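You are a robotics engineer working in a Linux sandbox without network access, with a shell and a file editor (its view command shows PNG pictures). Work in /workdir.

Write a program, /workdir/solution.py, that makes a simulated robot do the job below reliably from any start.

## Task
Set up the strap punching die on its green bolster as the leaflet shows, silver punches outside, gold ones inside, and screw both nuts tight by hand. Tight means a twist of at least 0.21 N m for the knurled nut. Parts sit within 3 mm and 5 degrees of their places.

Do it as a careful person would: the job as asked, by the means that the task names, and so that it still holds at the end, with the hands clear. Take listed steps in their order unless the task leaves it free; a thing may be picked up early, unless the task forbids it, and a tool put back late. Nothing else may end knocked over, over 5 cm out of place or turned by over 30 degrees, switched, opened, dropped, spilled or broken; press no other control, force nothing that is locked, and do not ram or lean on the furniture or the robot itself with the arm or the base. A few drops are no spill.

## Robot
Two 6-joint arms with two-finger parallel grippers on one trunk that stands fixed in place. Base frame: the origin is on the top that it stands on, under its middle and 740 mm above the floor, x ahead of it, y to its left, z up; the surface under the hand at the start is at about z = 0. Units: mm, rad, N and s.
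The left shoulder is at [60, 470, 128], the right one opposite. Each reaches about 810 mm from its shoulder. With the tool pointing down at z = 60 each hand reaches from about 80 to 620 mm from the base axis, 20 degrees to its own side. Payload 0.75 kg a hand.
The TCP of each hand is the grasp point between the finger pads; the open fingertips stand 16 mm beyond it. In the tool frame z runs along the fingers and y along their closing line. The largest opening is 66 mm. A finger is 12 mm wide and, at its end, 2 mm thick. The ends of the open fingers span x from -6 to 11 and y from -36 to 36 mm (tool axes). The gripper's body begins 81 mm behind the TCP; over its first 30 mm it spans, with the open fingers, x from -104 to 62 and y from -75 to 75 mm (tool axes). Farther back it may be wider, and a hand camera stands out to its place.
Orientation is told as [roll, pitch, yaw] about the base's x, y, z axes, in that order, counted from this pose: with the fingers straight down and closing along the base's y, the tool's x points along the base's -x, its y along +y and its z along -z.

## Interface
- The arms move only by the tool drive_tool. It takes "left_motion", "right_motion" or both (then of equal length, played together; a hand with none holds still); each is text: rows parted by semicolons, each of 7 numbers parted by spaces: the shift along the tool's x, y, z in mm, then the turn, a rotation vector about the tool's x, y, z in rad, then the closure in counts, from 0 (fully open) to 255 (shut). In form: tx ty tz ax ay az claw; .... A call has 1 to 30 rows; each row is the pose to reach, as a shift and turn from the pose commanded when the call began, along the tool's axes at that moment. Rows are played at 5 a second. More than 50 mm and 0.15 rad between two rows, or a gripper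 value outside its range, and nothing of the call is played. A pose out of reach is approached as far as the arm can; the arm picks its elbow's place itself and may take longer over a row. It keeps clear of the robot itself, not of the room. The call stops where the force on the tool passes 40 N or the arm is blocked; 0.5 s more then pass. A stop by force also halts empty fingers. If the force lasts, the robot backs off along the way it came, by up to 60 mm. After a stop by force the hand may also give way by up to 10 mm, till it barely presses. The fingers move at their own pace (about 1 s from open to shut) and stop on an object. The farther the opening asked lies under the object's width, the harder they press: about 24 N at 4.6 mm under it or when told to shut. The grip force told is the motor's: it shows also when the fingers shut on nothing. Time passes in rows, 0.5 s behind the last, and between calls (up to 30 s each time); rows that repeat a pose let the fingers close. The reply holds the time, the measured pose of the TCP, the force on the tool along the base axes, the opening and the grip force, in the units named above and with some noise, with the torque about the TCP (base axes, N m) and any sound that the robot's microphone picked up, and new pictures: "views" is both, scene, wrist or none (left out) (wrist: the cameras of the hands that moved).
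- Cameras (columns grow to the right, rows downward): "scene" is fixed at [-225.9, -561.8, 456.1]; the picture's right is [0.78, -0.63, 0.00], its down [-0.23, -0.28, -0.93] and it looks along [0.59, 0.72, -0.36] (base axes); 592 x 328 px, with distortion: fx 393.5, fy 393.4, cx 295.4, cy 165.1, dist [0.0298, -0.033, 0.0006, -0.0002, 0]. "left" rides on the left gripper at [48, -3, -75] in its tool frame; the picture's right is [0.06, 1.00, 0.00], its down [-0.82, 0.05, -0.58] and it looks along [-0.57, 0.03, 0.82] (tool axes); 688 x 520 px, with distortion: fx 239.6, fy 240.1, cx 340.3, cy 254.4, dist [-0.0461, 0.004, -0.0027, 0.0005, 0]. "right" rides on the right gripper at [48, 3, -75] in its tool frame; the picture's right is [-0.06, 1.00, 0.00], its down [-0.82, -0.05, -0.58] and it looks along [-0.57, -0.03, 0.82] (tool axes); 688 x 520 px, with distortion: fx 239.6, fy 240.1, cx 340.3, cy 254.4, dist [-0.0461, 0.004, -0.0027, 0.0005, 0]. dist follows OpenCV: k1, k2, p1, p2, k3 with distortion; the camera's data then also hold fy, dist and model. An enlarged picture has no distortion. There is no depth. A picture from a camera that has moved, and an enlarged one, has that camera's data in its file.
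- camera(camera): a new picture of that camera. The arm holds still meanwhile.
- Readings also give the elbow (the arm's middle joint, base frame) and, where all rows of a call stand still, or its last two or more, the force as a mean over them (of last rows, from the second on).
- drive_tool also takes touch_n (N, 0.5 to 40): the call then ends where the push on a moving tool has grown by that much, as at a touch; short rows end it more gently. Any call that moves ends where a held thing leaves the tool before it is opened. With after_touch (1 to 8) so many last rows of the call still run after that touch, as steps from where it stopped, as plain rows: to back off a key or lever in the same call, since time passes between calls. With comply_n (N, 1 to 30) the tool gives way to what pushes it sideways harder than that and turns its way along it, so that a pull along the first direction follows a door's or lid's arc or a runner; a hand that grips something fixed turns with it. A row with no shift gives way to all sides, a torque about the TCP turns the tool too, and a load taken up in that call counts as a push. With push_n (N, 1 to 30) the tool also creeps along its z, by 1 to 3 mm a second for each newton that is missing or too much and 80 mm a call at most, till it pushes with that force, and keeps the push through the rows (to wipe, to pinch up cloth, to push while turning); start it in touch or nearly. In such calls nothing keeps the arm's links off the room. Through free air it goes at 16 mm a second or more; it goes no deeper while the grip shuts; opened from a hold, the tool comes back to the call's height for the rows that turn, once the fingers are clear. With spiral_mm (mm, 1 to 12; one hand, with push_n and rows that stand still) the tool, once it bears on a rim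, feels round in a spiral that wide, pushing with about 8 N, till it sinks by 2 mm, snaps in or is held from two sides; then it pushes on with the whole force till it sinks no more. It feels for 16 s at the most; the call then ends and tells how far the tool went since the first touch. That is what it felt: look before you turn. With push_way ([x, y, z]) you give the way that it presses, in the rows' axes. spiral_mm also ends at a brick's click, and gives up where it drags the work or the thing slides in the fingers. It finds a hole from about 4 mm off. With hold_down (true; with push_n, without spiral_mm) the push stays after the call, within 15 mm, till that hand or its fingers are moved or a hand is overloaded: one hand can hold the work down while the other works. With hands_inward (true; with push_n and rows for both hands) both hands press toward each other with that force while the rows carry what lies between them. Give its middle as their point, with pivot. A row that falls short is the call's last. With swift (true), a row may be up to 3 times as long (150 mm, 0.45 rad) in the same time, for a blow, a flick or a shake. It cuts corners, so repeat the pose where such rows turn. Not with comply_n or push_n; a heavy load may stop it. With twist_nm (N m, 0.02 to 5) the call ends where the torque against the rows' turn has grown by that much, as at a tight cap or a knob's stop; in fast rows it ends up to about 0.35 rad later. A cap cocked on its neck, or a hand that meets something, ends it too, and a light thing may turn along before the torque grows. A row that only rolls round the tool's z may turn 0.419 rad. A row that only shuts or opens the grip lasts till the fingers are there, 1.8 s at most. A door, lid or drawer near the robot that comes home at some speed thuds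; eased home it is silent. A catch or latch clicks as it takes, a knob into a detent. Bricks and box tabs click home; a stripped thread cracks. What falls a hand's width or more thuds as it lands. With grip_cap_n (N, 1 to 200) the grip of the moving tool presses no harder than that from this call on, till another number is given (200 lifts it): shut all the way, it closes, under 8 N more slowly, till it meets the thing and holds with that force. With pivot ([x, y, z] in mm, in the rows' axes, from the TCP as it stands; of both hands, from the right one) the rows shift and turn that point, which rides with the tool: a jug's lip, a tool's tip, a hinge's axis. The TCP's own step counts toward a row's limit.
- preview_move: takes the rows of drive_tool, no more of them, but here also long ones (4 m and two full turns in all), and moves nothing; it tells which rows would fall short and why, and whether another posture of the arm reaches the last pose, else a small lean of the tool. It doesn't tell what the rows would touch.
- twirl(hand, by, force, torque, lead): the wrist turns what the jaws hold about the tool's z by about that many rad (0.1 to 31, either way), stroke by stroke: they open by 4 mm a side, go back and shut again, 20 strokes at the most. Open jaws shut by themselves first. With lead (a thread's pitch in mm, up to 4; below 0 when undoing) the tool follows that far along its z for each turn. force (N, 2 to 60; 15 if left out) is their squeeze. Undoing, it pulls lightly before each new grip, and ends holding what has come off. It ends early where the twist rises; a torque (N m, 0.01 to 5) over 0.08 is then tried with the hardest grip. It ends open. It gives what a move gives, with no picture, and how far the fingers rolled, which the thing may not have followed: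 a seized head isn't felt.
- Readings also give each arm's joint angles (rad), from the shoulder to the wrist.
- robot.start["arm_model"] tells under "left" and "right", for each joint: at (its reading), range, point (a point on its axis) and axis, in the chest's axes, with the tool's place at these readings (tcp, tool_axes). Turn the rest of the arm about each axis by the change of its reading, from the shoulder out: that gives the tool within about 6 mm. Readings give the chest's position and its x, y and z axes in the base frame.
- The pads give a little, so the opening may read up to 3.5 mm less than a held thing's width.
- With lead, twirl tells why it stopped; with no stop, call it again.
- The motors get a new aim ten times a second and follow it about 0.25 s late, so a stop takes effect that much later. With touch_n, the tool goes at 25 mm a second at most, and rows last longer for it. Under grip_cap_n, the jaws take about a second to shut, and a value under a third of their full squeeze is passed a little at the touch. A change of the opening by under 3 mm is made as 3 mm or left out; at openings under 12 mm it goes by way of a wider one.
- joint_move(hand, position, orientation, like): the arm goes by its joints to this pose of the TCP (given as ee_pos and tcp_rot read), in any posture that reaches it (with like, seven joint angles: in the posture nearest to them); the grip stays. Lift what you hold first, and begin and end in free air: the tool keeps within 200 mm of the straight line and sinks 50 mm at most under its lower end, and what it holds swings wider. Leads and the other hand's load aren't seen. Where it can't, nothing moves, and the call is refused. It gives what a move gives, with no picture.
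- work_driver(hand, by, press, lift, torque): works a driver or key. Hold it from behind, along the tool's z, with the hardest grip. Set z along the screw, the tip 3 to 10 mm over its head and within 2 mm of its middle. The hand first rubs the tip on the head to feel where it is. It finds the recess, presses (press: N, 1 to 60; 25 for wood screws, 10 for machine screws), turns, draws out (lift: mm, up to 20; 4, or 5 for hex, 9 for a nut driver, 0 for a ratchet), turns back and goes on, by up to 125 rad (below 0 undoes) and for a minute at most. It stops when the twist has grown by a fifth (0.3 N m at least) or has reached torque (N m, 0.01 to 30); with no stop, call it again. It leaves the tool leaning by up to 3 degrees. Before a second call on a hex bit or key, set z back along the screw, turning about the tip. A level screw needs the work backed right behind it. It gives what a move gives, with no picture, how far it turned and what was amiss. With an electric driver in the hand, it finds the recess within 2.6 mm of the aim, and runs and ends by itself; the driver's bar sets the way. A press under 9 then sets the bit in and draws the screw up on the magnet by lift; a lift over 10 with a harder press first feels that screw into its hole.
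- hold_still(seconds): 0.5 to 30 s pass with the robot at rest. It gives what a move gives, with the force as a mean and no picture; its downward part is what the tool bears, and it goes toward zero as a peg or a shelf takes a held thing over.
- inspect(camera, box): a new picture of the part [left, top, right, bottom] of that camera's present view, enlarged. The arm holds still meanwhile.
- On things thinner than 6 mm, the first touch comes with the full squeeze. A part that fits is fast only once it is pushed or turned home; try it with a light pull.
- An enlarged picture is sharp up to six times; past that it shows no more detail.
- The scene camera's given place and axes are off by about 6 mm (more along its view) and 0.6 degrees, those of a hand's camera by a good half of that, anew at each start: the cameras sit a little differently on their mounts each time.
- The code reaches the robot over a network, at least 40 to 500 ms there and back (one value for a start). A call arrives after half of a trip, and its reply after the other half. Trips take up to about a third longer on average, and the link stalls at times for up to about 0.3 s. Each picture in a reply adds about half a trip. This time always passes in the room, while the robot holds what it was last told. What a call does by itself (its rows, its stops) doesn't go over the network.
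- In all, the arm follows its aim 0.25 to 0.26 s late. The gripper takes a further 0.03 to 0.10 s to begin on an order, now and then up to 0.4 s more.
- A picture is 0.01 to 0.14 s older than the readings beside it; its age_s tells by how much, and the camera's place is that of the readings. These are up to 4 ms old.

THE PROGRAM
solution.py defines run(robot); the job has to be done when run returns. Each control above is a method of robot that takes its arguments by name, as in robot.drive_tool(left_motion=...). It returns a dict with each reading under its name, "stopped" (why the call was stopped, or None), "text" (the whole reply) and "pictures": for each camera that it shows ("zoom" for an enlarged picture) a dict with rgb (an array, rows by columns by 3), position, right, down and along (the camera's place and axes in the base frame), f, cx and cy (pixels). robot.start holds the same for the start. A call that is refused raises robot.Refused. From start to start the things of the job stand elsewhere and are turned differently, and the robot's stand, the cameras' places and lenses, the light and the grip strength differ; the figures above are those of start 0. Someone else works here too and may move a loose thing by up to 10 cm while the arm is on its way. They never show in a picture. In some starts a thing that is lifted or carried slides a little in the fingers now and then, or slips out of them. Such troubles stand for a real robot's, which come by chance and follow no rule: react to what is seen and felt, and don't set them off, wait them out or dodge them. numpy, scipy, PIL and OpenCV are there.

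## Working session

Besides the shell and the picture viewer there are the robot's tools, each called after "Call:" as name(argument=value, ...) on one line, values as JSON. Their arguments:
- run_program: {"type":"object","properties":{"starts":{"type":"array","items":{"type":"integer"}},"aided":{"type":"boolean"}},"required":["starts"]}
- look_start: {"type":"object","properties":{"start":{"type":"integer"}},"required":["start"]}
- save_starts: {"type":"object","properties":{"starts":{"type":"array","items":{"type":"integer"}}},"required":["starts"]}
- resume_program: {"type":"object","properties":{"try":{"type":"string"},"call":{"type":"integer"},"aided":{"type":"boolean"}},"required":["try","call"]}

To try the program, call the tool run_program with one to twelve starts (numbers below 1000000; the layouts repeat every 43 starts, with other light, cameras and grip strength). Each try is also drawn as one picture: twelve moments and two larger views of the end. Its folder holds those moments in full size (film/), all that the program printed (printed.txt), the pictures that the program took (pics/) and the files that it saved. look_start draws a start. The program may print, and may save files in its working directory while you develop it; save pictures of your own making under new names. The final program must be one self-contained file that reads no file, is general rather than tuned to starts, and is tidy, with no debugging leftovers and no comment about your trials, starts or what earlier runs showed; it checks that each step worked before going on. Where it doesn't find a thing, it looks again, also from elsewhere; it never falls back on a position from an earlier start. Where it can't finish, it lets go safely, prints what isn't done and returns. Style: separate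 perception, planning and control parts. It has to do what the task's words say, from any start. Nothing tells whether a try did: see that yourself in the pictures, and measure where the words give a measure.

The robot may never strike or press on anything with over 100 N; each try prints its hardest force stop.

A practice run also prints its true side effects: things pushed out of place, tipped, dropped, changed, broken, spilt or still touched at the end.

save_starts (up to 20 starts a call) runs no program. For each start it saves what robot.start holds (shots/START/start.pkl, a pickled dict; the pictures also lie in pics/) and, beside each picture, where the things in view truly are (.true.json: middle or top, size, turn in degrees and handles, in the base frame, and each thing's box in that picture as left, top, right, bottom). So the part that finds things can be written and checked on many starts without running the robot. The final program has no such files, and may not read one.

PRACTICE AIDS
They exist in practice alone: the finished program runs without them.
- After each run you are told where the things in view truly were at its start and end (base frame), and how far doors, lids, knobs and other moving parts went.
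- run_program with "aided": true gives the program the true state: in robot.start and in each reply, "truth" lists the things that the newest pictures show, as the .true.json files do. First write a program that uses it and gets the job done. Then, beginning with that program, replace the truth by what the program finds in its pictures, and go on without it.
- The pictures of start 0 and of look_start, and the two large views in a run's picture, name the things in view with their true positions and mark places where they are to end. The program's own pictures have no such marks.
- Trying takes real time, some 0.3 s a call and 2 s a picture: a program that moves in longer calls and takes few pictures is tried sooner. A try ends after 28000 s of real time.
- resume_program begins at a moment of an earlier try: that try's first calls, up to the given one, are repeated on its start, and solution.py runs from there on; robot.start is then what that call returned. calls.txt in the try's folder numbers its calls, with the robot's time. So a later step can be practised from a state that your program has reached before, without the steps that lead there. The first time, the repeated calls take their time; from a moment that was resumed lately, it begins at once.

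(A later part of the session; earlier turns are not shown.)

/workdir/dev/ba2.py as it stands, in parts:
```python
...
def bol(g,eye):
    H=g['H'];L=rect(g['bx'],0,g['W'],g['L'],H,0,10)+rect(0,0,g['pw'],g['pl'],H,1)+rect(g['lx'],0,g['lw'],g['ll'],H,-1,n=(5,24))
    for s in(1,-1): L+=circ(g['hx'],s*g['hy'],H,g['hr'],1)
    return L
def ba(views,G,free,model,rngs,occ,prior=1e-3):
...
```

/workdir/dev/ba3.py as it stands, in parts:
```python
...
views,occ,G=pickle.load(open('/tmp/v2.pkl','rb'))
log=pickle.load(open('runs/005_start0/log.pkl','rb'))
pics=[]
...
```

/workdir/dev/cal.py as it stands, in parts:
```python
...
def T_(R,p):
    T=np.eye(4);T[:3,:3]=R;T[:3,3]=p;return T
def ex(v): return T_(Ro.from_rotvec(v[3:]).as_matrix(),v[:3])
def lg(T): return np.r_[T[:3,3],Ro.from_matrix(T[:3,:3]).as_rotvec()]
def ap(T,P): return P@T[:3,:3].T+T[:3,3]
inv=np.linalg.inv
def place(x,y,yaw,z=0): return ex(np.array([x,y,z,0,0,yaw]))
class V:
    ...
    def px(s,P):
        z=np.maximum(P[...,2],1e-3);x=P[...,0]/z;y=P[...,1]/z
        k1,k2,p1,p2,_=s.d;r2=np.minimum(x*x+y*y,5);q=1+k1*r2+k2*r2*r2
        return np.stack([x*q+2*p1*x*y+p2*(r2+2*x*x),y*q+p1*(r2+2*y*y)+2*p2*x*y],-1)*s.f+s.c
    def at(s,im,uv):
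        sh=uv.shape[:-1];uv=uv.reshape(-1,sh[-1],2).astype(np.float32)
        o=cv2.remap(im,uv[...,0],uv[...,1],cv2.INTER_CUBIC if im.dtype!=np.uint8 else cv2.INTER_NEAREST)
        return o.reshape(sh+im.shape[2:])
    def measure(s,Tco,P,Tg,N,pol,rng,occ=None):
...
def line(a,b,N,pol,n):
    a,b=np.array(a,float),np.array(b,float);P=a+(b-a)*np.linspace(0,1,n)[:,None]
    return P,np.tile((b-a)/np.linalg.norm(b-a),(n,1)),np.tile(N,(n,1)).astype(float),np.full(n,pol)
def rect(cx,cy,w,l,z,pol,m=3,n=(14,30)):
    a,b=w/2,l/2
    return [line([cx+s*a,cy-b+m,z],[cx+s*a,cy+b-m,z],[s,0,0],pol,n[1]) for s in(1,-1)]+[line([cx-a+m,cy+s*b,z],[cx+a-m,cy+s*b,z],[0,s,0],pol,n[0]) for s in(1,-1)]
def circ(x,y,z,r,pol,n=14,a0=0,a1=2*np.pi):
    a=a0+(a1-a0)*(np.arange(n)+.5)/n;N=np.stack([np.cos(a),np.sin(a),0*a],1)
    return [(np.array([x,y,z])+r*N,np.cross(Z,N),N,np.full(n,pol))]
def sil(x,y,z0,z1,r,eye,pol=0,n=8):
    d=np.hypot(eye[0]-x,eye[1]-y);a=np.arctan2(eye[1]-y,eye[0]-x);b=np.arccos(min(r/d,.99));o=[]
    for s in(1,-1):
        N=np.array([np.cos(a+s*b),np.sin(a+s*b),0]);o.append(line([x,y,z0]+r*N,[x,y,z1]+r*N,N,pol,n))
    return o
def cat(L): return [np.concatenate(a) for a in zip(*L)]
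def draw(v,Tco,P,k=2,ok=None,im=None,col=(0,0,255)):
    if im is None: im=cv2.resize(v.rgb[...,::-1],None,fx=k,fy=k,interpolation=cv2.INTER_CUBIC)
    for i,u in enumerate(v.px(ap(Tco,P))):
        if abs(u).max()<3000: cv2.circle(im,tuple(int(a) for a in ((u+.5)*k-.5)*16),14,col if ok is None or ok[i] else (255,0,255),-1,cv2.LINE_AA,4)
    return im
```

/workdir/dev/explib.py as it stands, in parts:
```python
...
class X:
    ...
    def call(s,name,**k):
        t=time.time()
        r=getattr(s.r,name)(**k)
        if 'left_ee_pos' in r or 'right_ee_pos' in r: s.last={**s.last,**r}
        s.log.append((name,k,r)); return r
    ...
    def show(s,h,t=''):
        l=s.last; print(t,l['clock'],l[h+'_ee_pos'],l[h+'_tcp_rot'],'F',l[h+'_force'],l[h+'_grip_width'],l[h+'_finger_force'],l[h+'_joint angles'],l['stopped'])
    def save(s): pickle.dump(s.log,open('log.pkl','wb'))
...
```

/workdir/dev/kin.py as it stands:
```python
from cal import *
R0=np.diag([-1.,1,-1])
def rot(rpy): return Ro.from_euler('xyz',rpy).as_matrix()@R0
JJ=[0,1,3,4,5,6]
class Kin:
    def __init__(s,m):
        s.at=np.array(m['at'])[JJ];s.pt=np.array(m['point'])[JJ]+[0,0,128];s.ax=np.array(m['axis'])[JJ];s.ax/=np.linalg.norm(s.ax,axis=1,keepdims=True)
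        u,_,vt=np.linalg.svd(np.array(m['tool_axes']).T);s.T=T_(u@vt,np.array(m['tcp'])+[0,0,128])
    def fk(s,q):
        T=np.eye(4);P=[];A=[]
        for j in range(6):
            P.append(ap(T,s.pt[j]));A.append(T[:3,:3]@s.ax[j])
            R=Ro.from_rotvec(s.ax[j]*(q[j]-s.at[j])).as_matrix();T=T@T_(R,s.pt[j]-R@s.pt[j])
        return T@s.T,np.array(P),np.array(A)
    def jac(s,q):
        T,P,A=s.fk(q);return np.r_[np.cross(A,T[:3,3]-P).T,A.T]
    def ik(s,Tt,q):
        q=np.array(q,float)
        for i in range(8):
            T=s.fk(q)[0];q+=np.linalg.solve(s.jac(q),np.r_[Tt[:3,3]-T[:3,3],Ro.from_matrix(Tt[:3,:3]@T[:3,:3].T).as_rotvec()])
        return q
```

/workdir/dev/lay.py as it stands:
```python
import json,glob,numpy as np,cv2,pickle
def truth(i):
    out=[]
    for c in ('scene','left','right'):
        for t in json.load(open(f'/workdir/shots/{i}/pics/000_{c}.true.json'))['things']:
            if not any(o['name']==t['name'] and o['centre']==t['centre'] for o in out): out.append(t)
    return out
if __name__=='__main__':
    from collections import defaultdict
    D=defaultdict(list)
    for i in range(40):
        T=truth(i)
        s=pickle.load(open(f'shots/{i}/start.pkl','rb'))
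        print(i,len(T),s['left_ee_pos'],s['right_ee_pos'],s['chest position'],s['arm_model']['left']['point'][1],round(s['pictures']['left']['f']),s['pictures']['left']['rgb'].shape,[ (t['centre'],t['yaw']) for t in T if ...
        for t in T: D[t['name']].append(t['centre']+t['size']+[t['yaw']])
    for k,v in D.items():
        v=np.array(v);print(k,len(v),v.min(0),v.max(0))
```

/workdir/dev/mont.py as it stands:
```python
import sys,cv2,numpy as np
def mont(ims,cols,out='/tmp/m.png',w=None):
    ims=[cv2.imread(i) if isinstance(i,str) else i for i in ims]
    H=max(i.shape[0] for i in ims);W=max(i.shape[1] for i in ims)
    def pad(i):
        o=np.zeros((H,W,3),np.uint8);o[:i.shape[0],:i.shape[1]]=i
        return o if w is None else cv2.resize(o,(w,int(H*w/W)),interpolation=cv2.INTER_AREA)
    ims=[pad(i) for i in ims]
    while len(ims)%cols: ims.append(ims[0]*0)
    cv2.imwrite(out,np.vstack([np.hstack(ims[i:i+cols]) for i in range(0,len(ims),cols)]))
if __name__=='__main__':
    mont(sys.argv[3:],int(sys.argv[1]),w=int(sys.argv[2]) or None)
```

View /tmp/m.png

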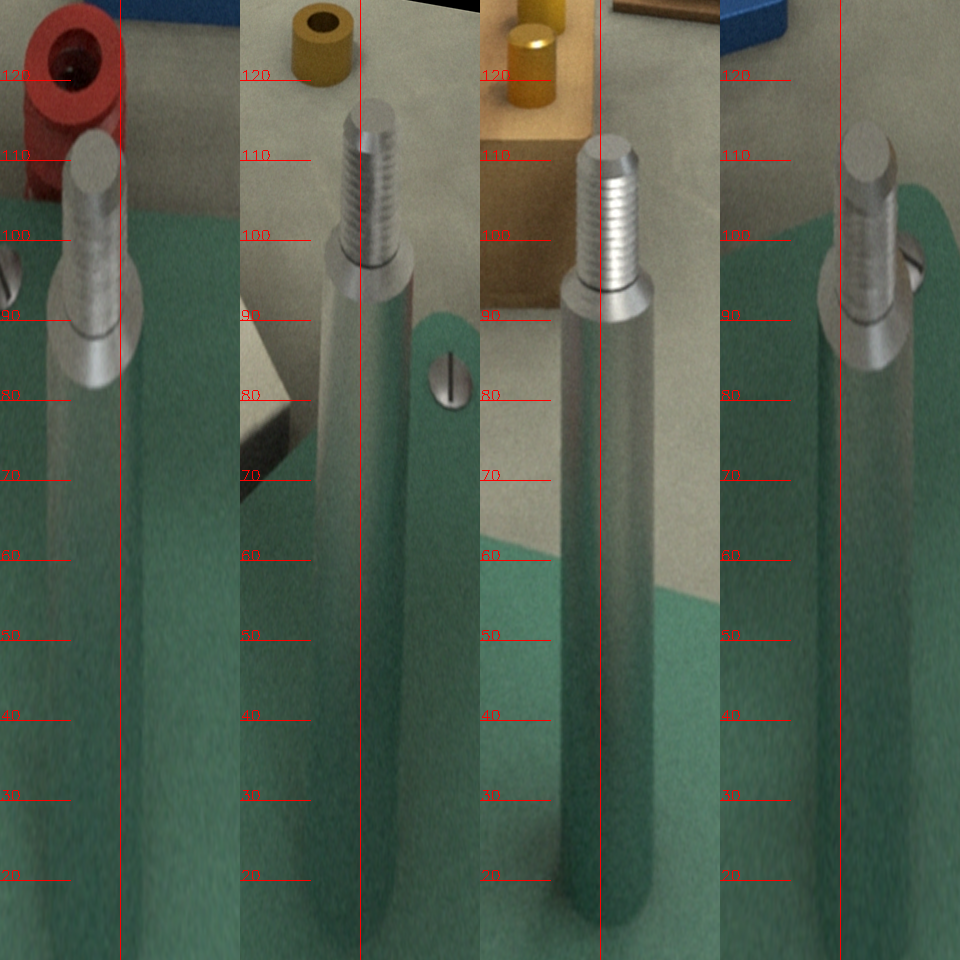

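```bash
cd /workdir; cat > dev/ba4.py <<'E'
import sys; sys.path.insert(0,'dev')
from ba2 import *
from kin import *
views,occ,_=pickle.load(open('/tmp/v2.pkl','rb'))
pics,G=pickle.load(open('/tmp/v3.pkl','rb'))
G.update(Y=88,pr=6,ph=95.5,sr=3.95,sh=112,tr=3)
def pil(g,eye):
    L=bol(g,eye)
    for s in(1,-1):
        y=s*g['Y'];a=np.arctan2(eye[1]-y,eye[0])
        L+=sil(0,y,60,92,g['pr'],eye,n=12)+sil(0,y,101,108,g['sr'],eye)+circ(0,y,g['ph'],g['pr'],0,14,a-1.3,a+1.3)+circ(0,y,g['sh'],g['tr'],0,16)
    return L
vs=pics[15:23]
ba(vs,G,['Y','ph','sh'],pil,[8,6,5,4,3],occ,1)
ba(vs,G,['Y','ph','sh','pr','sr','tr','hr','pw','pl','hx','hy'],pil,[3,3,2,2,2],occ,.1)
mont([draw(v,v.Tco,cat(pil(G,inv(v.Tco)[:3,3]))[0],k=1,ok=v.ok&(abs(v.res)<1)) for v in vs[1:6:2]],3)
vs=[v for i,v in enumerate(views) if i!=17]
# other parts, in the bolster's frame
B=place(312.5,86.5,np.radians(1.3))
def loc(x,y): return ap(inv(B),np.array([x,y,0]))[:2]
G.update(zip(('gx','gy'),loc(452,91)));G.update(ga=-.02,gz=12,gW=40,gL=208,g1=16,g2=48,g3=88,r1=3.6,r2=3.6,r3=6.6)
G.update(zip(('kx','ky'),loc(157,-14)));G.update(ka=np.radians(-8.3),kz=10,kW=30,kL=208,k3=88,kr=6.6)
def mv(L,T): return [(ap(T,P),t@T[:3,:3].T,N@T[:3,:3].T,p) for P,t,N,p in L]
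def allp(g,eye):
    L=rect(0,0,g['gW'],g['gL'],g['gz'],0,6,(6,30))
    for s in(1,-1):
        for i in '123': L+=circ(0,s*g['g'+i],g['gz'],g['r'+i],1,10)
    K=rect(0,0,g['kW'],g['kL'],g['kz'],0,6,(6,30))+circ(0,g['k3'],g['kz'],g['kr'],0)+circ(0,-g['k3'],g['kz'],g['kr'],0)
    return pil(g,eye)+mv(L,place(g['gx'],g['gy'],g['ga']))+mv(K,place(g['kx'],g['ky'],g['ka']))
ba(vs,G,['gx','gy','ga','kx','ky','ka'],allp,[4,4,4,3,3],occ,.1)
ba(vs,G,['gx','gy','ga','kx','ky','ka','gz','kz','g1','g2','g3','r1','r2','r3','kr','k3','gW','gL','kW','kL'],allp,[3,3,2,2,2,1.5,1.5],occ,.1)
E
python3 dev/ba4.py
```

```text
0.3124550160087777 {'W': 110.0, 'L': 250.0, 'bx': 5.0, 'H': 18.0, 'pw': 41.2, 'pl': 131.2, 'hx': 42.0, 'hy': 40.0, 'hr': 3.61, 'lx': -37.0, 'lw': 16.3, 'll': 110.3, 'Y': 88.22, 'pr': 6.0, 'ph': 94.48, 'sr': 3.95, 'sh': 110.6, 'tr': 3.0}
0.24662372918904335 {'W': 110.0, 'L': 250.0, 'bx': 5.0, 'H': 18.0, 'pw': 41.1, 'pl': 131.15, 'hx': 41.94, 'hy': 40.0, 'hr': 3.97, 'lx': -37.0, 'lw': 16.3, 'll': 110.3, 'Y': 88.14, 'pr': 5.99, 'ph': 94.64, 'sr': 3.98, 'sh': 110.51, 'tr': 3.09}
0.2635791213429166 {'W': 110.0, 'L': 250.0, 'bx': 5.0, 'H': 18.0, 'pw': 41.1, 'pl': 131.15, 'hx': 41.94, 'hy': 40.0, 'hr': 3.97, 'lx': -37.0, 'lw': 16.3, 'll': 110.3, 'Y': 88.14, 'pr': 5.99, 'ph': 94.64, 'sr': 3.98, 'sh': 110.51, 'tr': 3.09, 'gx': 134.0, 'gy': 0.25, 'ga': 0.0, 'gz': 12.0, 'gW': 40.0, 'gL': 208.0, 'g1': 16.0, 'g2': 48.0, 'g3': 88.0, 'r1': 3.6, 'r2': 3.6, 'r3': 6.6, 'kx': -155.79, 'ky': -97.46, 'ka': -0.13, 'kz': 10.0, 'kW': 30.0, 'kL': 208.0, 'k3': 88.0, 'kr': 6.6}
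0.17327767287611878 {'W': 110.0, 'L': 250.0, 'bx': 5.0, 'H': 18.0, 'pw': 41.1, 'pl': 131.15, 'hx': 41.94, 'hy': 40.0, 'hr': 3.97, 'lx': -37.0, 'lw': 16.3, 'll': 110.3, 'Y': 88.14, 'pr': 5.99, 'ph': 94.64, 'sr': 3.98, 'sh': 110.51, 'tr': 3.09, 'gx': 136.97, 'gy': 0.88, 'ga': 0.0, 'gz': 7.71, 'gW': 40.48, 'gL': 207.58, 'g1': 15.99, 'g2': 47.99, 'g3': 87.93, 'r1': 3.44, 'r2': 3.5, 'r3': 5.74, 'kx': -156.13, 'ky': -98.12, 'ka': -0.12, 'kz': 8.3, 'kW': 29.59, 'kL': 209.78, 'k3': 89.53, 'kr': 7.16}
```

View /tmp/m.png

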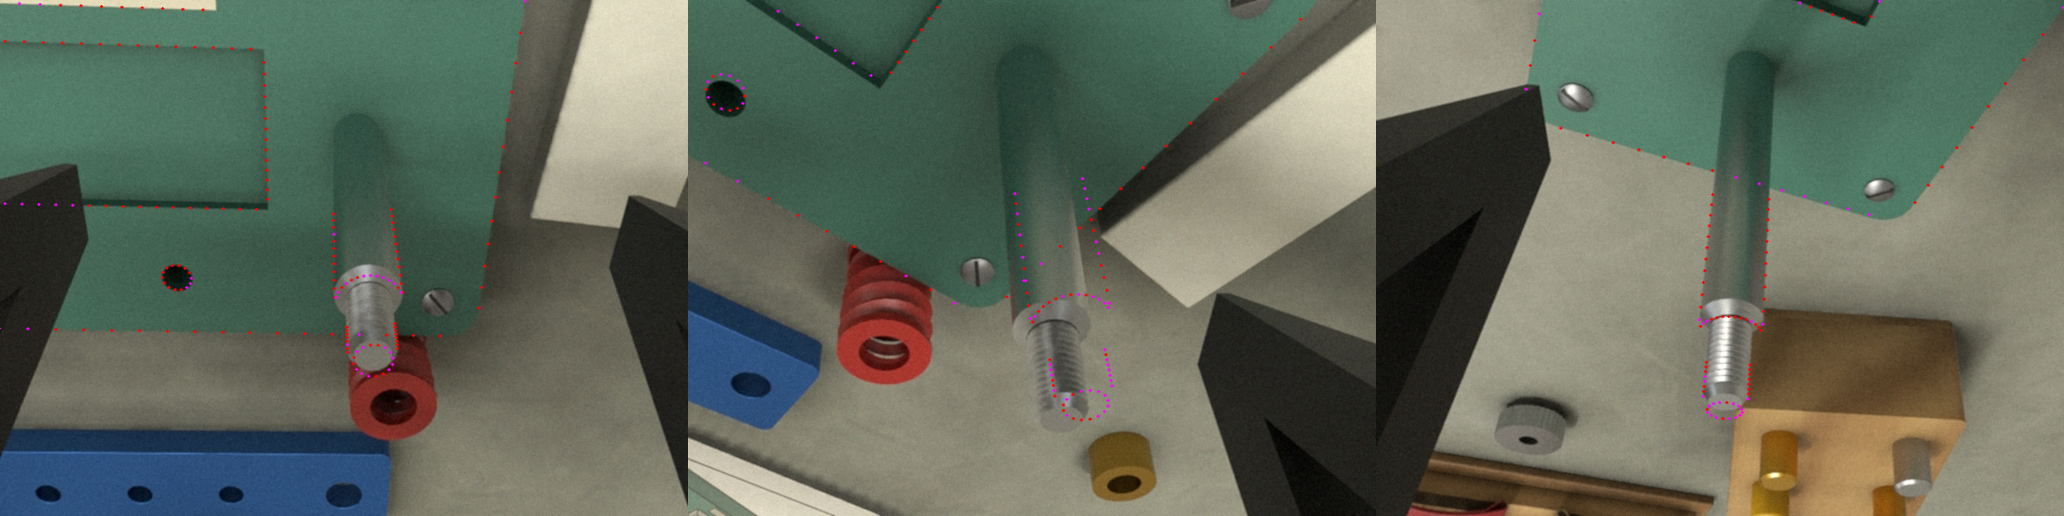

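```bash
cd /workdir; cat > dev/f1.py <<'E'
import sys; sys.path.insert(0,'dev')
from ba2 import *
from kin import *
pics,G=pickle.load(open('/tmp/v3.pkl','rb'))
out=[]
for v in (pics[8],pics[10],pics[13]):
    im=(255*(v.im[180:,:]/255*2.2).clip(0,1)).astype(np.uint8)[...,::-1]
    im=cv2.resize(im,None,fx=2,fy=2,interpolation=cv2.INTER_CUBIC)[:,:]
    out.append(im[:620])
mont(out,1)
for v in pics[8:15]:
    Tt=T_(rot(v.r['left_tcp_rot']),v.r['left_ee_pos']);print(np.round((inv(Tt)@v.T)[:3].ravel(),4))
E
python3 dev/f1.py
```

```text
[ 5.98000e-02 -8.16800e-01 -5.73800e-01  4.83897e+01  9.98200e-01
  5.00000e-02  3.28000e-02 -2.71220e+00  1.90000e-03 -5.74700e-01
  8.18400e-01 -7.41788e+01]
[ 5.86000e-02 -8.17100e-01 -5.73500e-01  4.83817e+01  9.98300e-01
  4.83000e-02  3.31000e-02 -2.50930e+00  6.00000e-04 -5.74500e-01
  8.18500e-01 -7.42694e+01]
[ 5.97000e-02 -8.16900e-01 -5.73600e-01  4.84111e+01  9.98200e-01
  4.89000e-02  3.43000e-02 -2.64740e+00  0.00000e+00 -5.74700e-01
  8.18400e-01 -7.42618e+01]
[ 5.86000e-02 -8.16900e-01 -5.73800e-01  4.83451e+01  9.98300e-01
  4.85000e-02  3.30000e-02 -2.75620e+00  9.00000e-04 -5.74700e-01
  8.18300e-01 -7.42901e+01]
[ 5.95000e-02 -8.16900e-01 -5.73700e-01  4.82719e+01  9.98200e-01
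  4.88000e-02  3.40000e-02 -2.92370e+00  2.00000e-04 -5.74700e-01
  8.18400e-01 -7.44189e+01]
[ 5.95000e-02 -8.16800e-01 -5.73800e-01  4.82207e+01  9.98200e-01
  4.87000e-02  3.42000e-02 -3.00800e+00 -0.00000e+00 -5.74800e-01
  8.18300e-01 -7.44354e+01]
[ 6.01000e-02 -8.16800e-01 -5.73800e-01  4.82207e+01  9.98200e-01
  4.94000e-02  3.43000e-02 -3.00800e+00  4.00000e-04 -5.74900e-01
  8.18200e-01 -7.44354e+01]
```

View /tmp/m.png

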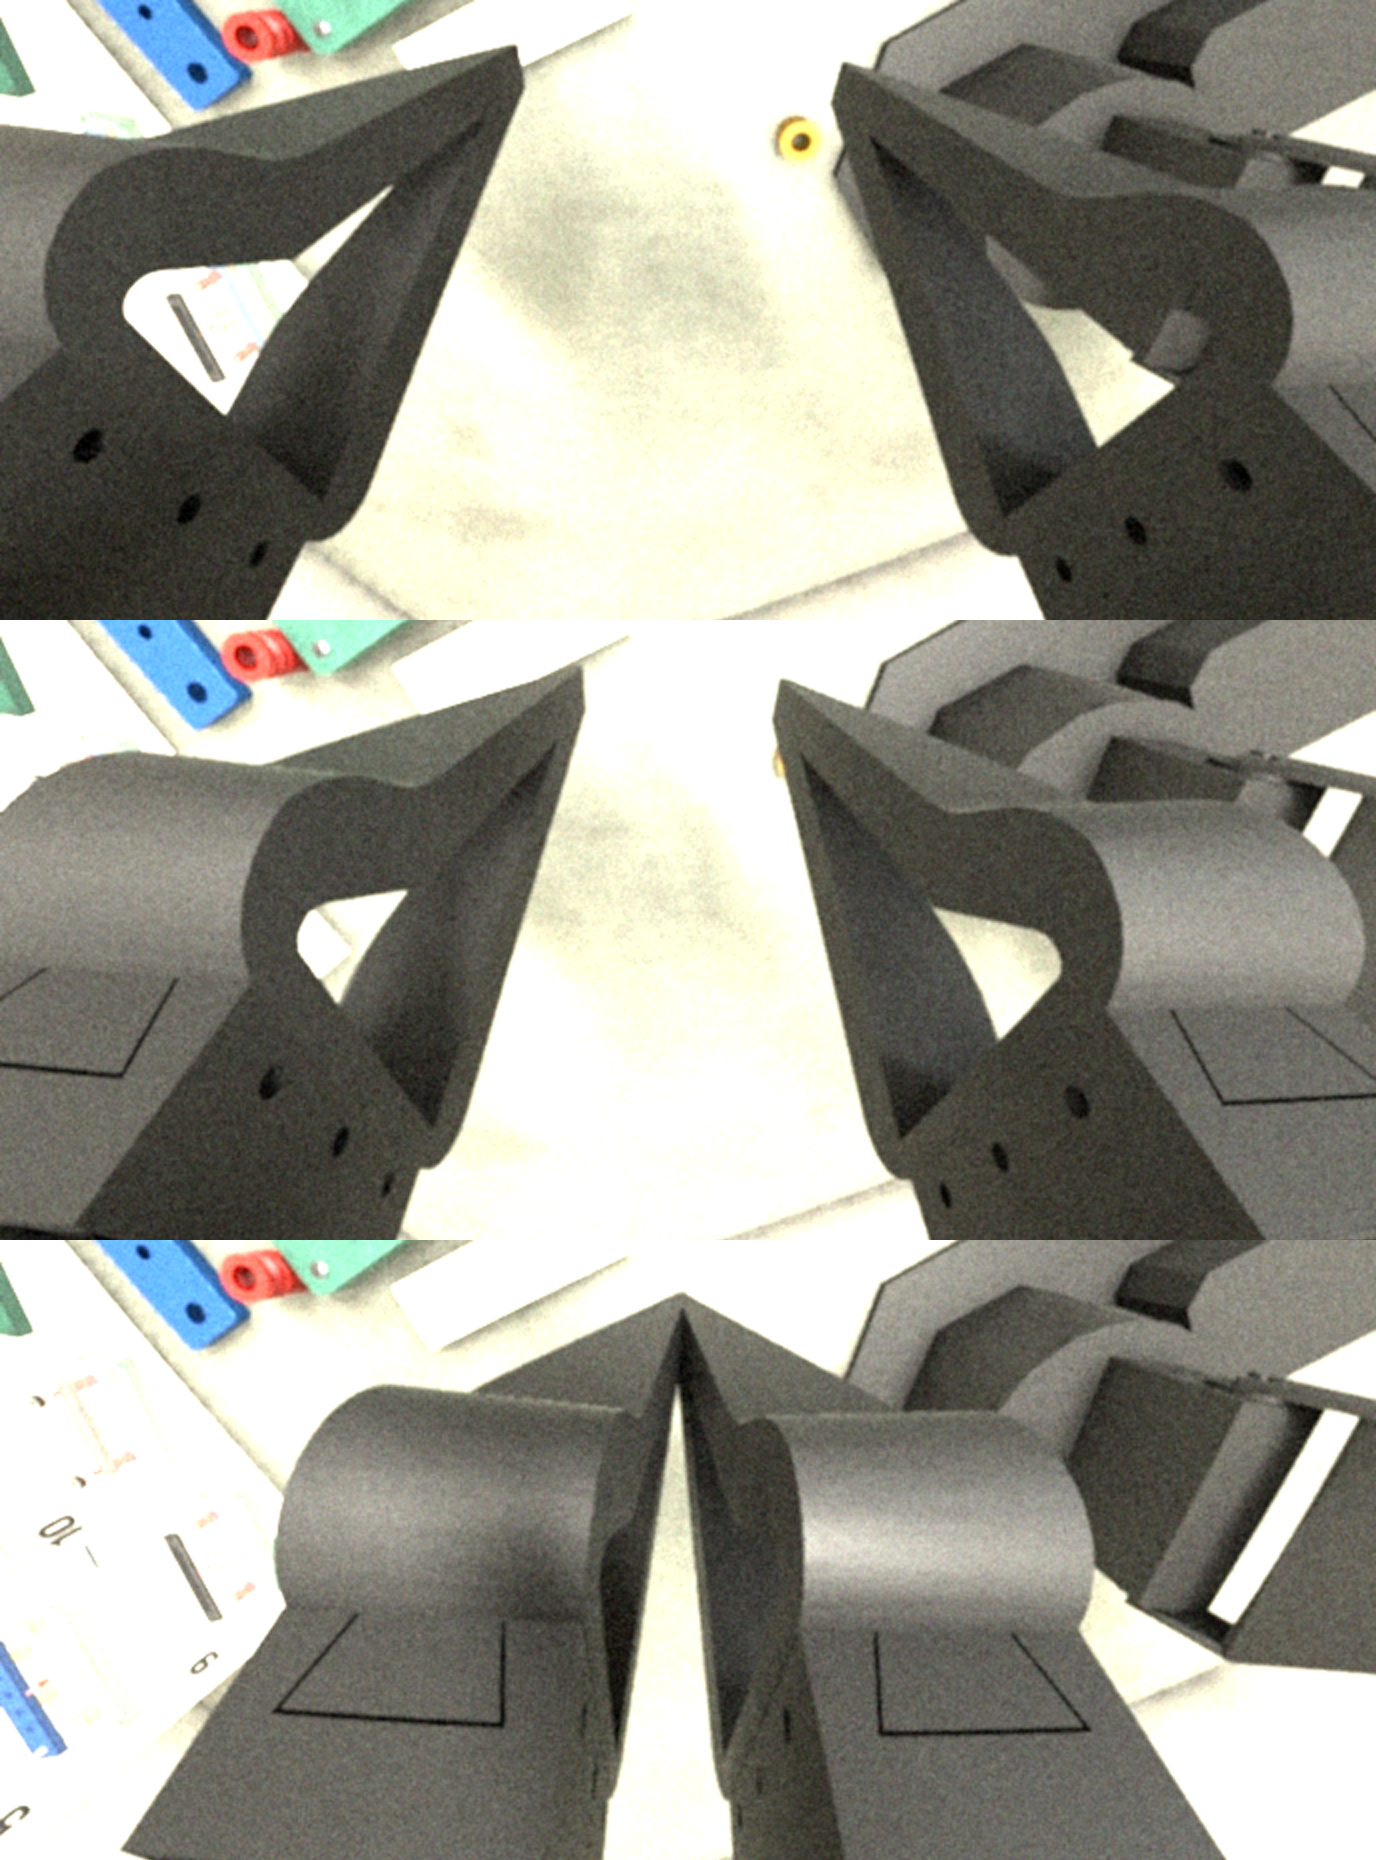

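```bash
cd /workdir; cat > dev/f2.py <<'E'
import sys; sys.path.insert(0,'dev')
from ba2 import *
from kin import *
np.set_printoptions(precision=4,suppress=True,linewidth=170)
pics,_=pickle.load(open('/tmp/v3.pkl','rb'))
M={h:[] for h in('left','right')};S={}
for i in range(40):
    s=pickle.load(open(f'shots/{i}/start.pkl','rb'));S[i]=s
    for h in M: M[h].append((inv(T_(rot(s[h+'_tcp_rot']),s[h+'_ee_pos']))@V(s['pictures'][h]).T)[:3].ravel())
for h in M:
    print(h,np.mean(M[h],0),np.std(M[h],0));T=np.eye(4);T[:3]=np.mean(M[h],0).reshape(3,4);M[h]=ex(lg(T));print(lg(M[h]))
print(np.array([[s['pictures']['left'][k] for k in('f','fy','cx','cy')]+list(s['pictures']['left']['dist']) for s in S.values()]).std(0))
def fing(g,w):
    L=[]
    for s in(1,-1):
        A=np.array([g['ax'],s*w/2,g['az']]);B=np.array([g['bx'],s*w/2,g['bz']])
        d=np.array([g['dx'],s*g['dy'],-1]);e=np.array([g['ex'],s*g['ey'],-1])
        L+=[line(A+(B-A)*.15,A+(B-A)*.85,[0,-s,0],1,10),line(B+d*3,B+d*50,[-1,0,0] if 0 else [0,-s,0],1,24),line(A+e*3,A+e*40,[1,0,0],1,20)]
    return L
G=dict(ax=8.6,az=15.1,bx=-.7,bz=15,dx=-.33,dy=.06,ex=.27,ey=.42)
from scipy.optimize import least_squares
# rough line directions from picked points
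v=pics[8];Tco=inv(M['left'])
def rr(x):
    A=np.array([8.6,-33,15.1]);B=np.array([-.7,-33,15]);o=[]
    for w,v,pd,pe in((66,pics[8],(365,500),(170,131)),(40,pics[10],(462,505),(280,146))):
        for P,d,uv in((B,(x[0],-x[1],-1),pd),(A,(x[2],-x[3],-1),pe)):
            P=P.copy();P[1]=-w/2;a=v.px(ap(Tco,P+np.array(d)*np.linspace(0,70,700)[:,None]));u=np.array(uv)/2+[0,180]
            k=np.linalg.norm(a-u,axis=1).argmin().clip(1,698);t=a[k+1]-a[k-1];t/=np.linalg.norm(t);e=a[k]-u;o.append(t[0]*e[1]-t[1]*e[0])
    return o
x=least_squares(rr,[-.33,.06,.27,.42],diff_step=1e-3).x;print(x);G.update(zip(('dx','dy','ex','ey'),x))
vs=pics[8:13];ws=[v.r['left_grip_width'] for v in vs]
for it in range(8):
    rng=[4,4,3,3,2,2,2,2][it];ms=[]
    for v,w in zip(vs,ws):
        P,Tg,N,pol=cat(fing(G,w));ms.append(v.measure(Tco,P,Tg,N,pol,rng))
    ks=list(G)
    def res(x):
        g=dict(zip(ks,x));T=Tco@ex(np.r_[0,x[8],0,0,0,x[9]]);return np.concatenate([(((v.px(ap(T,cat(fing(g,w))[0]))-m[0])*m[1]).sum(1))*m[2]*(m[3]>10) for v,w,m in zip(vs,ws,ms)])
    s=least_squares(res,np.r_[[G[k] for k in ks],0,0],loss='cauchy',f_scale=.3);G=dict(zip(ks,s.x));Tco=Tco@ex(np.r_[0,s.x[8],0,0,0,s.x[9]])
print({k:round(float(a),3) for k,a in G.items()},np.median(abs(s.fun[s.fun!=0])))
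E=[]
for i,s in S.items():
    for h in M:
        v=V(s['pictures'][h]);T=inv(M[h]);P,Tg,N,pol=cat(fing(G,66));x=np.zeros(6)
        for rng in(12,8,5,3,2,2):
            m=v.measure(T@ex(x),P,Tg,N,pol,rng)
            r=least_squares(lambda x:np.r_[((v.px(ap(T@ex(x),P))-m[0])*m[1]).sum(1)*m[2]*(m[3]>8),x[:3]*.1,x[3:]*60],x,loss='cauchy',f_scale=rng*.2);x=r.x
        E.append(np.r_[x[:3],np.degrees(x[3:]),(abs(r.fun[:len(P)])<.4)[m[2]].sum()/len(P)])
E=np.array(E);print(np.round(E[:8],2));print(E[0::2].mean(0),E[1::2].mean(0),E.std(0),E.min(0),E.max(0),sep='\n')
pickle.dump((G,M,Tco),open('/tmp/f.pkl','wb'))
E
python3 dev/f2.py
```

```text
left [  0.0597  -0.8167  -0.574   47.9584   0.9982   0.0487   0.0345  -2.8617  -0.0002  -0.5751   0.8181 -74.3711] [0.001  0.0006 0.0008 0.4091 0.0001 0.001  0.001  0.2007 0.001  0.0008 0.0006 0.4096]
[ 47.9584  -2.8617 -74.3711  -0.4903  -0.4615   1.4598]
right [ -0.0596  -0.8167  -0.574   48.0758   0.9982  -0.049   -0.034    2.8052  -0.0004  -0.575    0.8182 -73.9159] [0.001  0.0006 0.0008 0.3299 0.0001 0.0011 0.0008 0.2305 0.0009 0.0008 0.0006 0.29  ]
[ 48.0758   2.8052 -73.9159  -0.4693  -0.4976   1.5744]
[0. 0. 0. 0. 0. 0. 0. 0. 0.]
[-0.4047  0.1126  0.2473  0.3035]
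{'ax': 8.975, 'az': 16.079, 'bx': -1.45, 'bz': 16.396, 'dx': -0.367, 'dy': 0.102, 'ex': 0.18, 'ey': 0.494} 0.10617536679602219
[[-0.08 -0.3   0.07  0.24 -0.13  0.09  0.95]
 [ 1.14 -1.26 -1.25 -0.26 -0.05 -0.12  0.98]
 [-2.95  3.53  5.79  0.13 -0.08  0.3   1.  ]
 [-0.18  3.21  0.83 -0.19 -0.13 -0.3   0.97]
 [ 0.39  0.2   1.67 -0.08 -0.13  0.45  0.83]
 [ 0.32  0.06  1.49 -0.35  0.04 -0.18  0.98]
 [-1.52  0.84  1.67  0.08 -0.13  0.54  0.97]
 [ 4.38  1.8   1.39 -0.14 -0.3  -0.11  0.97]]
[ 0.4413 -0.085  -0.1087  0.0277  0.62    0.1224  0.9014]
[ 0.7182 -0.2286  0.0392 -0.1779  0.7938 -0.4028  0.9009]
[2.8053 1.8347 3.5064 2.5814 2.889  1.9896 0.1553]
[ -5.7012  -5.4548  -8.7259 -10.949   -1.269   -7.59     0.4074]
[ 6.433   3.7117 10.4158 10.4603 12.6333  7.9437  1.    ]
```

```bash
cd /workdir; cat > dev/f3.py <<'E'
import sys; sys.path.insert(0,'dev')
from ba2 import *
from kin import *
from scipy.optimize import minimize
log=pickle.load(open('runs/005_start0/log.pkl','rb'))
vs=[]
for n,k,r in log[1:]:
    if 'left_ee_pos' in r: Tt=T_(rot(r['left_tcp_rot']),r['left_ee_pos'])
    if k.get('camera')=='scene':
        v=V(r['pictures']['zoom']);v.Tt=Tt;v.m=cv2.GaussianBlur((v.rgb.max(-1)<105).astype(np.float32),(0,0),.7);vs.append(v)
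def hull(x,st):
    g=np.stack(np.meshgrid(np.arange(-120,80,st),np.arange(-90,90.1,st),np.arange(-150,30,st),indexing='ij'),-1).astype(float);o=1
    for v in vs:
        T=T_(Ro.from_rotvec([x[2]/300,x[3]/300,0]).as_matrix()@v.Tt[:3,:3],v.Tt[:3,3]+[x[0],x[1],0])
        o=o*v.at(v.m,v.px(ap(inv(v.T)@T,g.reshape(-1,g.shape[2],3)))).reshape(g.shape[:3]).clip(0,1)
    return g,o
x=minimize(lambda x:-hull(x,4)[1].sum(),[0,0,0,0],method='Nelder-Mead',options=dict(initial_simplex=np.r_[np.zeros((1,4)),np.eye(4)*6],maxfev=90)).x;print(x)
g,o=hull(x,1.5);o=o>.4
z0=g[o][:,2].max()-16;print('z0',z0)
for z in range(16,-140,-6):
    p=g[o&(abs(g[...,2]-z0-z)<.8)]
    if len(p):
        f=p[abs(p[:,1])>28];c=p[abs(p[:,1])<=28]
        print(z,'outer x',(f[:,0].min(),f[:,0].max()) if len(f) else '','y',(abs(f[:,1]).min(),f[:,1].min(),f[:,1].max()) if len(f) else '','| mid x',(c[:,0].min(),c[:,0].max()) if len(c) else '')
mont([cv2.resize(np.uint8(255-o.any(a).T*255)[...,None].repeat(3,-1),None,fx=3,fy=3,interpolation=0) for a in(0,1)]+[cv2.resize(np.uint8(255-o.any(2).T*255)[...,None].repeat(3,-1),None,fx=3,fy=3,interpolation=0)],3)
E
python3 dev/f3.py | sed 's/np.float64//g'
```

```text
[ 9.16808638 18.91989907 -8.17407747  3.43097286]
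z0 8.0
16 outer x ((-1.5), (7.5)) y ((34.5), (-36.0), (-34.5)) | mid x 
10 outer x ((-4.5), (10.5)) y ((34.5), (-39.0), (39.0)) | mid x 
4 outer x ((-6.0), (12.0)) y ((34.5), (-42.0), (40.5)) | mid x 
-2 outer x ((-10.5), (13.5)) y ((34.5), (-45.0), (45.0)) | mid x 
-8 outer x ((-15.0), (15.0)) y ((36.0), (-48.0), (46.5)) | mid x 
-14 outer x ((-16.5), (18.0)) y ((36.0), (-51.0), (49.5)) | mid x 
-20 outer x ((-19.5), (19.5)) y ((37.5), (-54.0), (52.5)) | mid x 
-26 outer x ((-22.5), (21.0)) y ((37.5), (-57.0), (55.5)) | mid x 
-32 outer x ((-25.5), (24.0)) y ((39.0), (-58.5), (57.0)) | mid x 
-38 outer x ((-28.5), (25.5)) y ((39.0), (-61.5), (60.0)) | mid x 
-44 outer x ((-30.0), (28.5)) y ((39.0), (-63.0), (60.0)) | mid x 
-50 outer x ((-30.0), (28.5)) y ((37.5), (-61.5), (61.5)) | mid x 
-56 outer x ((-30.0), (28.5)) y ((37.5), (-64.5), (63.0)) | mid x 
-62 outer x ((-27.0), (24.0)) y ((39.0), (-64.5), (63.0)) | mid x 
-68 outer x ((-24.0), (33.0)) y ((40.5), (-64.5), (63.0)) | mid x ((24.0), (33.0))
-74 outer x ((-25.5), (33.0)) y ((28.5), (-78.0), (76.5)) | mid x ((-25.5), (57.0))
-80 outer x ((-34.5), (48.0)) y ((28.5), (-79.5), (78.0)) | mid x ((-34.5), (60.0))
-86 outer x ((-36.0), (55.5)) y ((28.5), (-79.5), (78.0)) | mid x ((-39.0), (61.5))
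-92 outer x ((-37.5), (48.0)) y ((28.5), (-79.5), (76.5)) | mid x ((-42.0), (54.0))
-98 outer x ((-36.0), (28.5)) y ((28.5), (-78.0), (78.0)) | mid x ((-42.0), (31.5))
-104 outer x  y  | mid x ((-112.5), (21.0))
-110 outer x ((-90.0), (-75.0)) y ((28.5), (-30.0), (-28.5)) | mid x ((-115.5), (13.5))
-116 outer x ((-88.5), (-66.0)) y ((28.5), (-30.0), (-28.5)) | mid x ((-117.0), (13.5))
-122 outer x ((-73.5), (-40.5)) y ((28.5), (-30.0), (-28.5)) | mid x ((-115.5), (13.5))
-128 outer x ((-63.0), (-34.5)) y ((28.5), (-30.0), (-28.5)) | mid x ((-103.5), (12.0))
-134 outer x  y  | mid x ((-91.5), (18.0))
```

View /tmp/m.png

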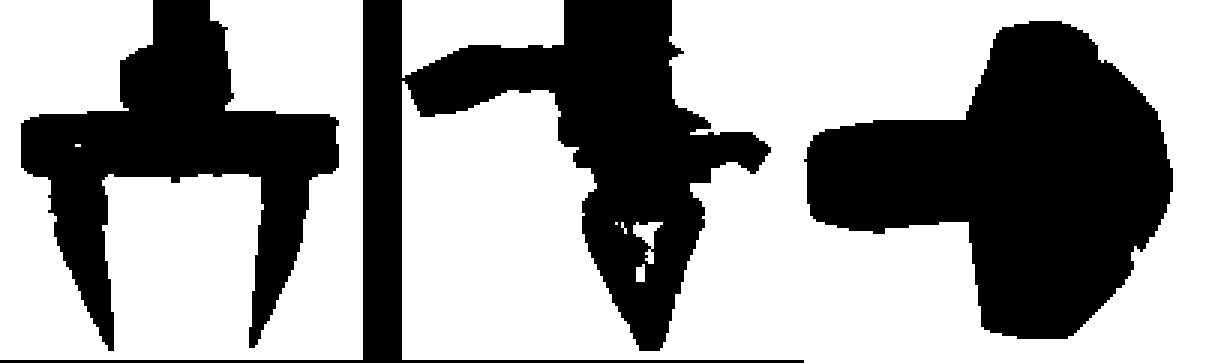

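```bash
cd /workdir; cat > dev/b1.py <<'E'
import sys; sys.path.insert(0,'dev')
from kin import *
from lay import truth
xs=np.arange(150,520,2.);ys=np.arange(-400,400,2.)
Gd=np.stack(np.meshgrid(xs,ys,indexing='ij')+(np.full((len(xs),len(ys)),22.),),-1)
out={}
for i in range(40):
    s=pickle.load(open(f'shots/{i}/start.pkl','rb'));o=[]
    for c in('left','right','scene'):
        v=V(s['pictures'][c]);im=v.im/np.median(v.im[v.im.max(-1)>70],0)*128;gr=((im[...,1]-im[...,0])/(im.sum(-1)+10)>.07)&(im[...,1]>im[...,2]);cl=np.where(gr,1.,-1).astype(np.float32);cl[v.im.max(-1)<50]=0
        top=v.at(cl,v.px(ap(inv(v.T),Gd)));best=(-1e9,)
        for a in np.radians(np.arange(-10,11,1.5)):
            X,Y=np.meshgrid(np.arange(-80,81.,2),np.arange(-150,151.,2),indexing='ij');u=X*np.cos(a)+Y*np.sin(a)-5;w=-X*np.sin(a)+Y*np.cos(a)
            t=np.where((abs(u)<55)&(abs(w)<125),1,np.where((abs(u)<67)&(abs(w)<137),-1,0)).astype(np.float32);t[(abs(u+42)<8)&(abs(w)<55)]=-3
            sc=cv2.matchTemplate(top,t,cv2.TM_CCORR);ii,j=np.unravel_index(sc.argmax(),sc.shape)
            if sc.max()>best[0]: best=(sc.max()/100,xs[ii+40],ys[j+75],np.degrees(a))
        o.append(best)
    o=np.array(o);w=np.maximum(o[:,0]-30,.01)**2*[1,1,3];out[i]=(o[:,1:]*w[:,None]).sum(0)/w.sum()
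    T=truth(i);P=np.array([t['centre'] for t in T if 'punch' in t['name'] or 'peg' in t['name']]).mean(0)
    print(i,out[i].round(),'stand',P[:2].round(),'|',' '.join('%d,%d'%tuple(a[1:3]) for a in o if a[0]>45),end='\n')
pickle.dump(out,open('dev/bolsters.pkl','wb'))
E
python3 dev/b1.py
```

```text
0 [308.  81.  10.] stand [ 414. -173.] | 308,90 308,76 308,78
1 [314.   7.  10.] stand [ 441. -256.] | 308,-2 316,-18 314,26
2 [324.  50.  10.] stand [ 298. -181.] | 312,44 330,16 328,64
3 [312. -60.  10.] stand [ 267. -275.] | 320,-58 318,-80 308,-58
4 [319.  41.  10.] stand [ 300. -218.] | 324,44 316,46 318,38
5 [331. -14.  10.] stand [ 327. -218.] | 330,-4 332,-32
6 [ 321. -117.   10.] stand [ 373. -330.] | 334,-86 310,-114 326,-126
7 [303. -10.  10.] stand [ 334. -250.] | 304,-20 302,-4
8 [320. -97.  10.] stand [ 339. -365.] | 316,-94 326,-64 324,-114
9 [ 322. -111.   10.] stand [ 282. -386.] | 312,-104 328,-116
10 [314.  15.  10.] stand [ 296. -237.] | 306,6 318,20
11 [318. -13.  10.] stand [ 328. -211.] | 296,0 314,-42 324,4
12 [315.  92.  10.] stand [ 308. -165.] | 292,68 308,86 322,100
13 [310.  38.  10.] stand [ 329. -184.] | 316,38 320,64 302,28
14 [311.  -6.  10.] stand [ 392. -244.] | 302,2 322,8 308,-18
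15 [316.  83.  10.] stand [ 410. -145.] | 336,98 306,82 312,76
16 [ 317. -111.   10.] stand [ 348. -330.] | 314,-126 314,-98 322,-106
17 [326.  -7.  10.] stand [ 333. -276.] | 332,-26 324,2
18 [339.   5.  10.] stand [ 331. -206.] | 318,-28 314,0 360,22
19 [306. -45.  10.] stand [ 288. -271.] | 294,-40 314,-48
20 [314. -10.  10.] stand [ 347. -283.] | 296,-18 322,-18 316,-6
21 [307.   5.  10.] stand [ 339. -273.] | 320,0 316,-18 300,14
22 [311. -20.  10.] stand [ 326. -241.] | 304,-12 304,-22 316,-22
23 [320.  84.  10.] stand [ 427. -109.] | 322,72 312,94 328,84
24 [322.  -6.  10.] stand [ 342. -219.] | 324,12 324,-28 318,-2
25 [311.  -1.  10.] stand [ 294. -233.] | 322,-10 298,18 308,-4
26 [303.  90.  10.] stand [ 238. -160.] | 316,102 292,80
27 [315.  84.  10.] stand [ 322. -186.] | 332,92 308,78
28 [299.  -0.  10.] stand [ 292. -216.] | 322,-6 302,-8 294,4
29 [315.  -6.  10.] stand [ 269. -230.] | 322,12 312,-12 314,-10
30 [303.  29.  10.] stand [ 428. -157.] | 306,42 334,36 286,18
31 [308. -14.  10.] stand [ 325. -252.] | 318,-18 300,4
32 [307. -20.  10.] stand [ 327. -204.] | 316,-6 338,-22 284,-26
33 [313.  -9.  10.] stand [ 438. -145.] | 322,-12 308,2 308,-12
34 [310.  -8.  10.] stand [ 292. -207.] | 302,0 322,-18 304,-2
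35 [309.  -4.  10.] stand [ 340. -225.] | 328,8 290,6 314,-10
36 [309. -18.  10.] stand [ 344. -287.] | 318,-22 294,2 306,-30
37 [329. 215.  10.] stand [406.  -2.] | 330,192 328,230
38 [319.  37.  10.] stand [ 326. -240.] | 320,44 316,14 320,44
39 [322. -19.  10.] stand [ 332. -241.] | 318,-38 324,-14 322,-14
```

```bash
cd /workdir; python3 - <<'E'
import pickle
B=pickle.load(open('dev/bolsters.pkl','rb'))
d={tuple(pickle.load(open(f'shots/{i}/start.pkl','rb'))['left_ee_pos'][:2]):tuple(B[i][:2].round().tolist()) for i in (1,9,12,18)}
open('dev/e3.py','w').write('BB=%r\n'%d+'''
def run(robot):
    x=X(robot)
    s=np.array(robot.start['left_ee_pos'][:2]); B=BB[min(BB,key=lambda k:np.linalg.norm(s-k))]
    rng=np.random.default_rng(int(s[1]))
    for h,sg in (('left',1),('right',-1)): x.call('joint_move',hand=h,position=[280,440*sg,280],orientation=[0,0,0])
    for h,sg in (('left',1),('right',-1)):
        n=0
        while n<14:
            near=n>=8
            p=np.array([rng.uniform(120,420),sg*rng.uniform(-60,380),rng.uniform(170,260)])
            if near: p=np.array([B[0]+rng.uniform(-40,40),B[1]+rng.uniform(-130,130),rng.uniform(150,190)])
            d=np.array(B)-p[:2]; yaw=np.arctan2(d[1],d[0]); lean=np.clip(np.arctan2(np.linalg.norm(d)+48,p[2]+60)-0.25,-0.3,0.55)
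            if near: yaw=rng.uniform(-2.5,2.5); lean=rng.uniform(0,0.3)
            R=rot([0,-lean,yaw]); w=p-200*R[:,2]-[60,470*sg,128]; az=np.arctan2(w[1],w[0])
            if not 280<np.linalg.norm(w)<590 or abs((yaw-az+np.pi)%(2*np.pi)-np.pi)>2.4 or R[:,2]@w/np.linalg.norm(w)>0.5: continue
            try: x.call('joint_move',hand=h,position=p.tolist(),orientation=[0,-lean,yaw],like=[abs(az),0.3,0,1.2,0,1.5,0])
            except robot.Refused as e: print(e); continue
            n+=1; x.show(h,'jm')
            rows=[(1-i/14)*(-1)**i*np.array([5,7,9,-0.02,0.015,0.02]) for i in range(15)]
            x.call('drive_tool',**{h+'_motion':';'.join(' '.join('%.4f'%v for v in r)+' 0' for r in rows)},views='wrist'); x.show(h,'di')
        x.call('joint_move',hand=h,position=[280,440*sg,280],orientation=[0,0,0])
    x.save()
''')
E
cat dev/explib.py dev/e3.py > solution.py
```

```text
(no output)
```

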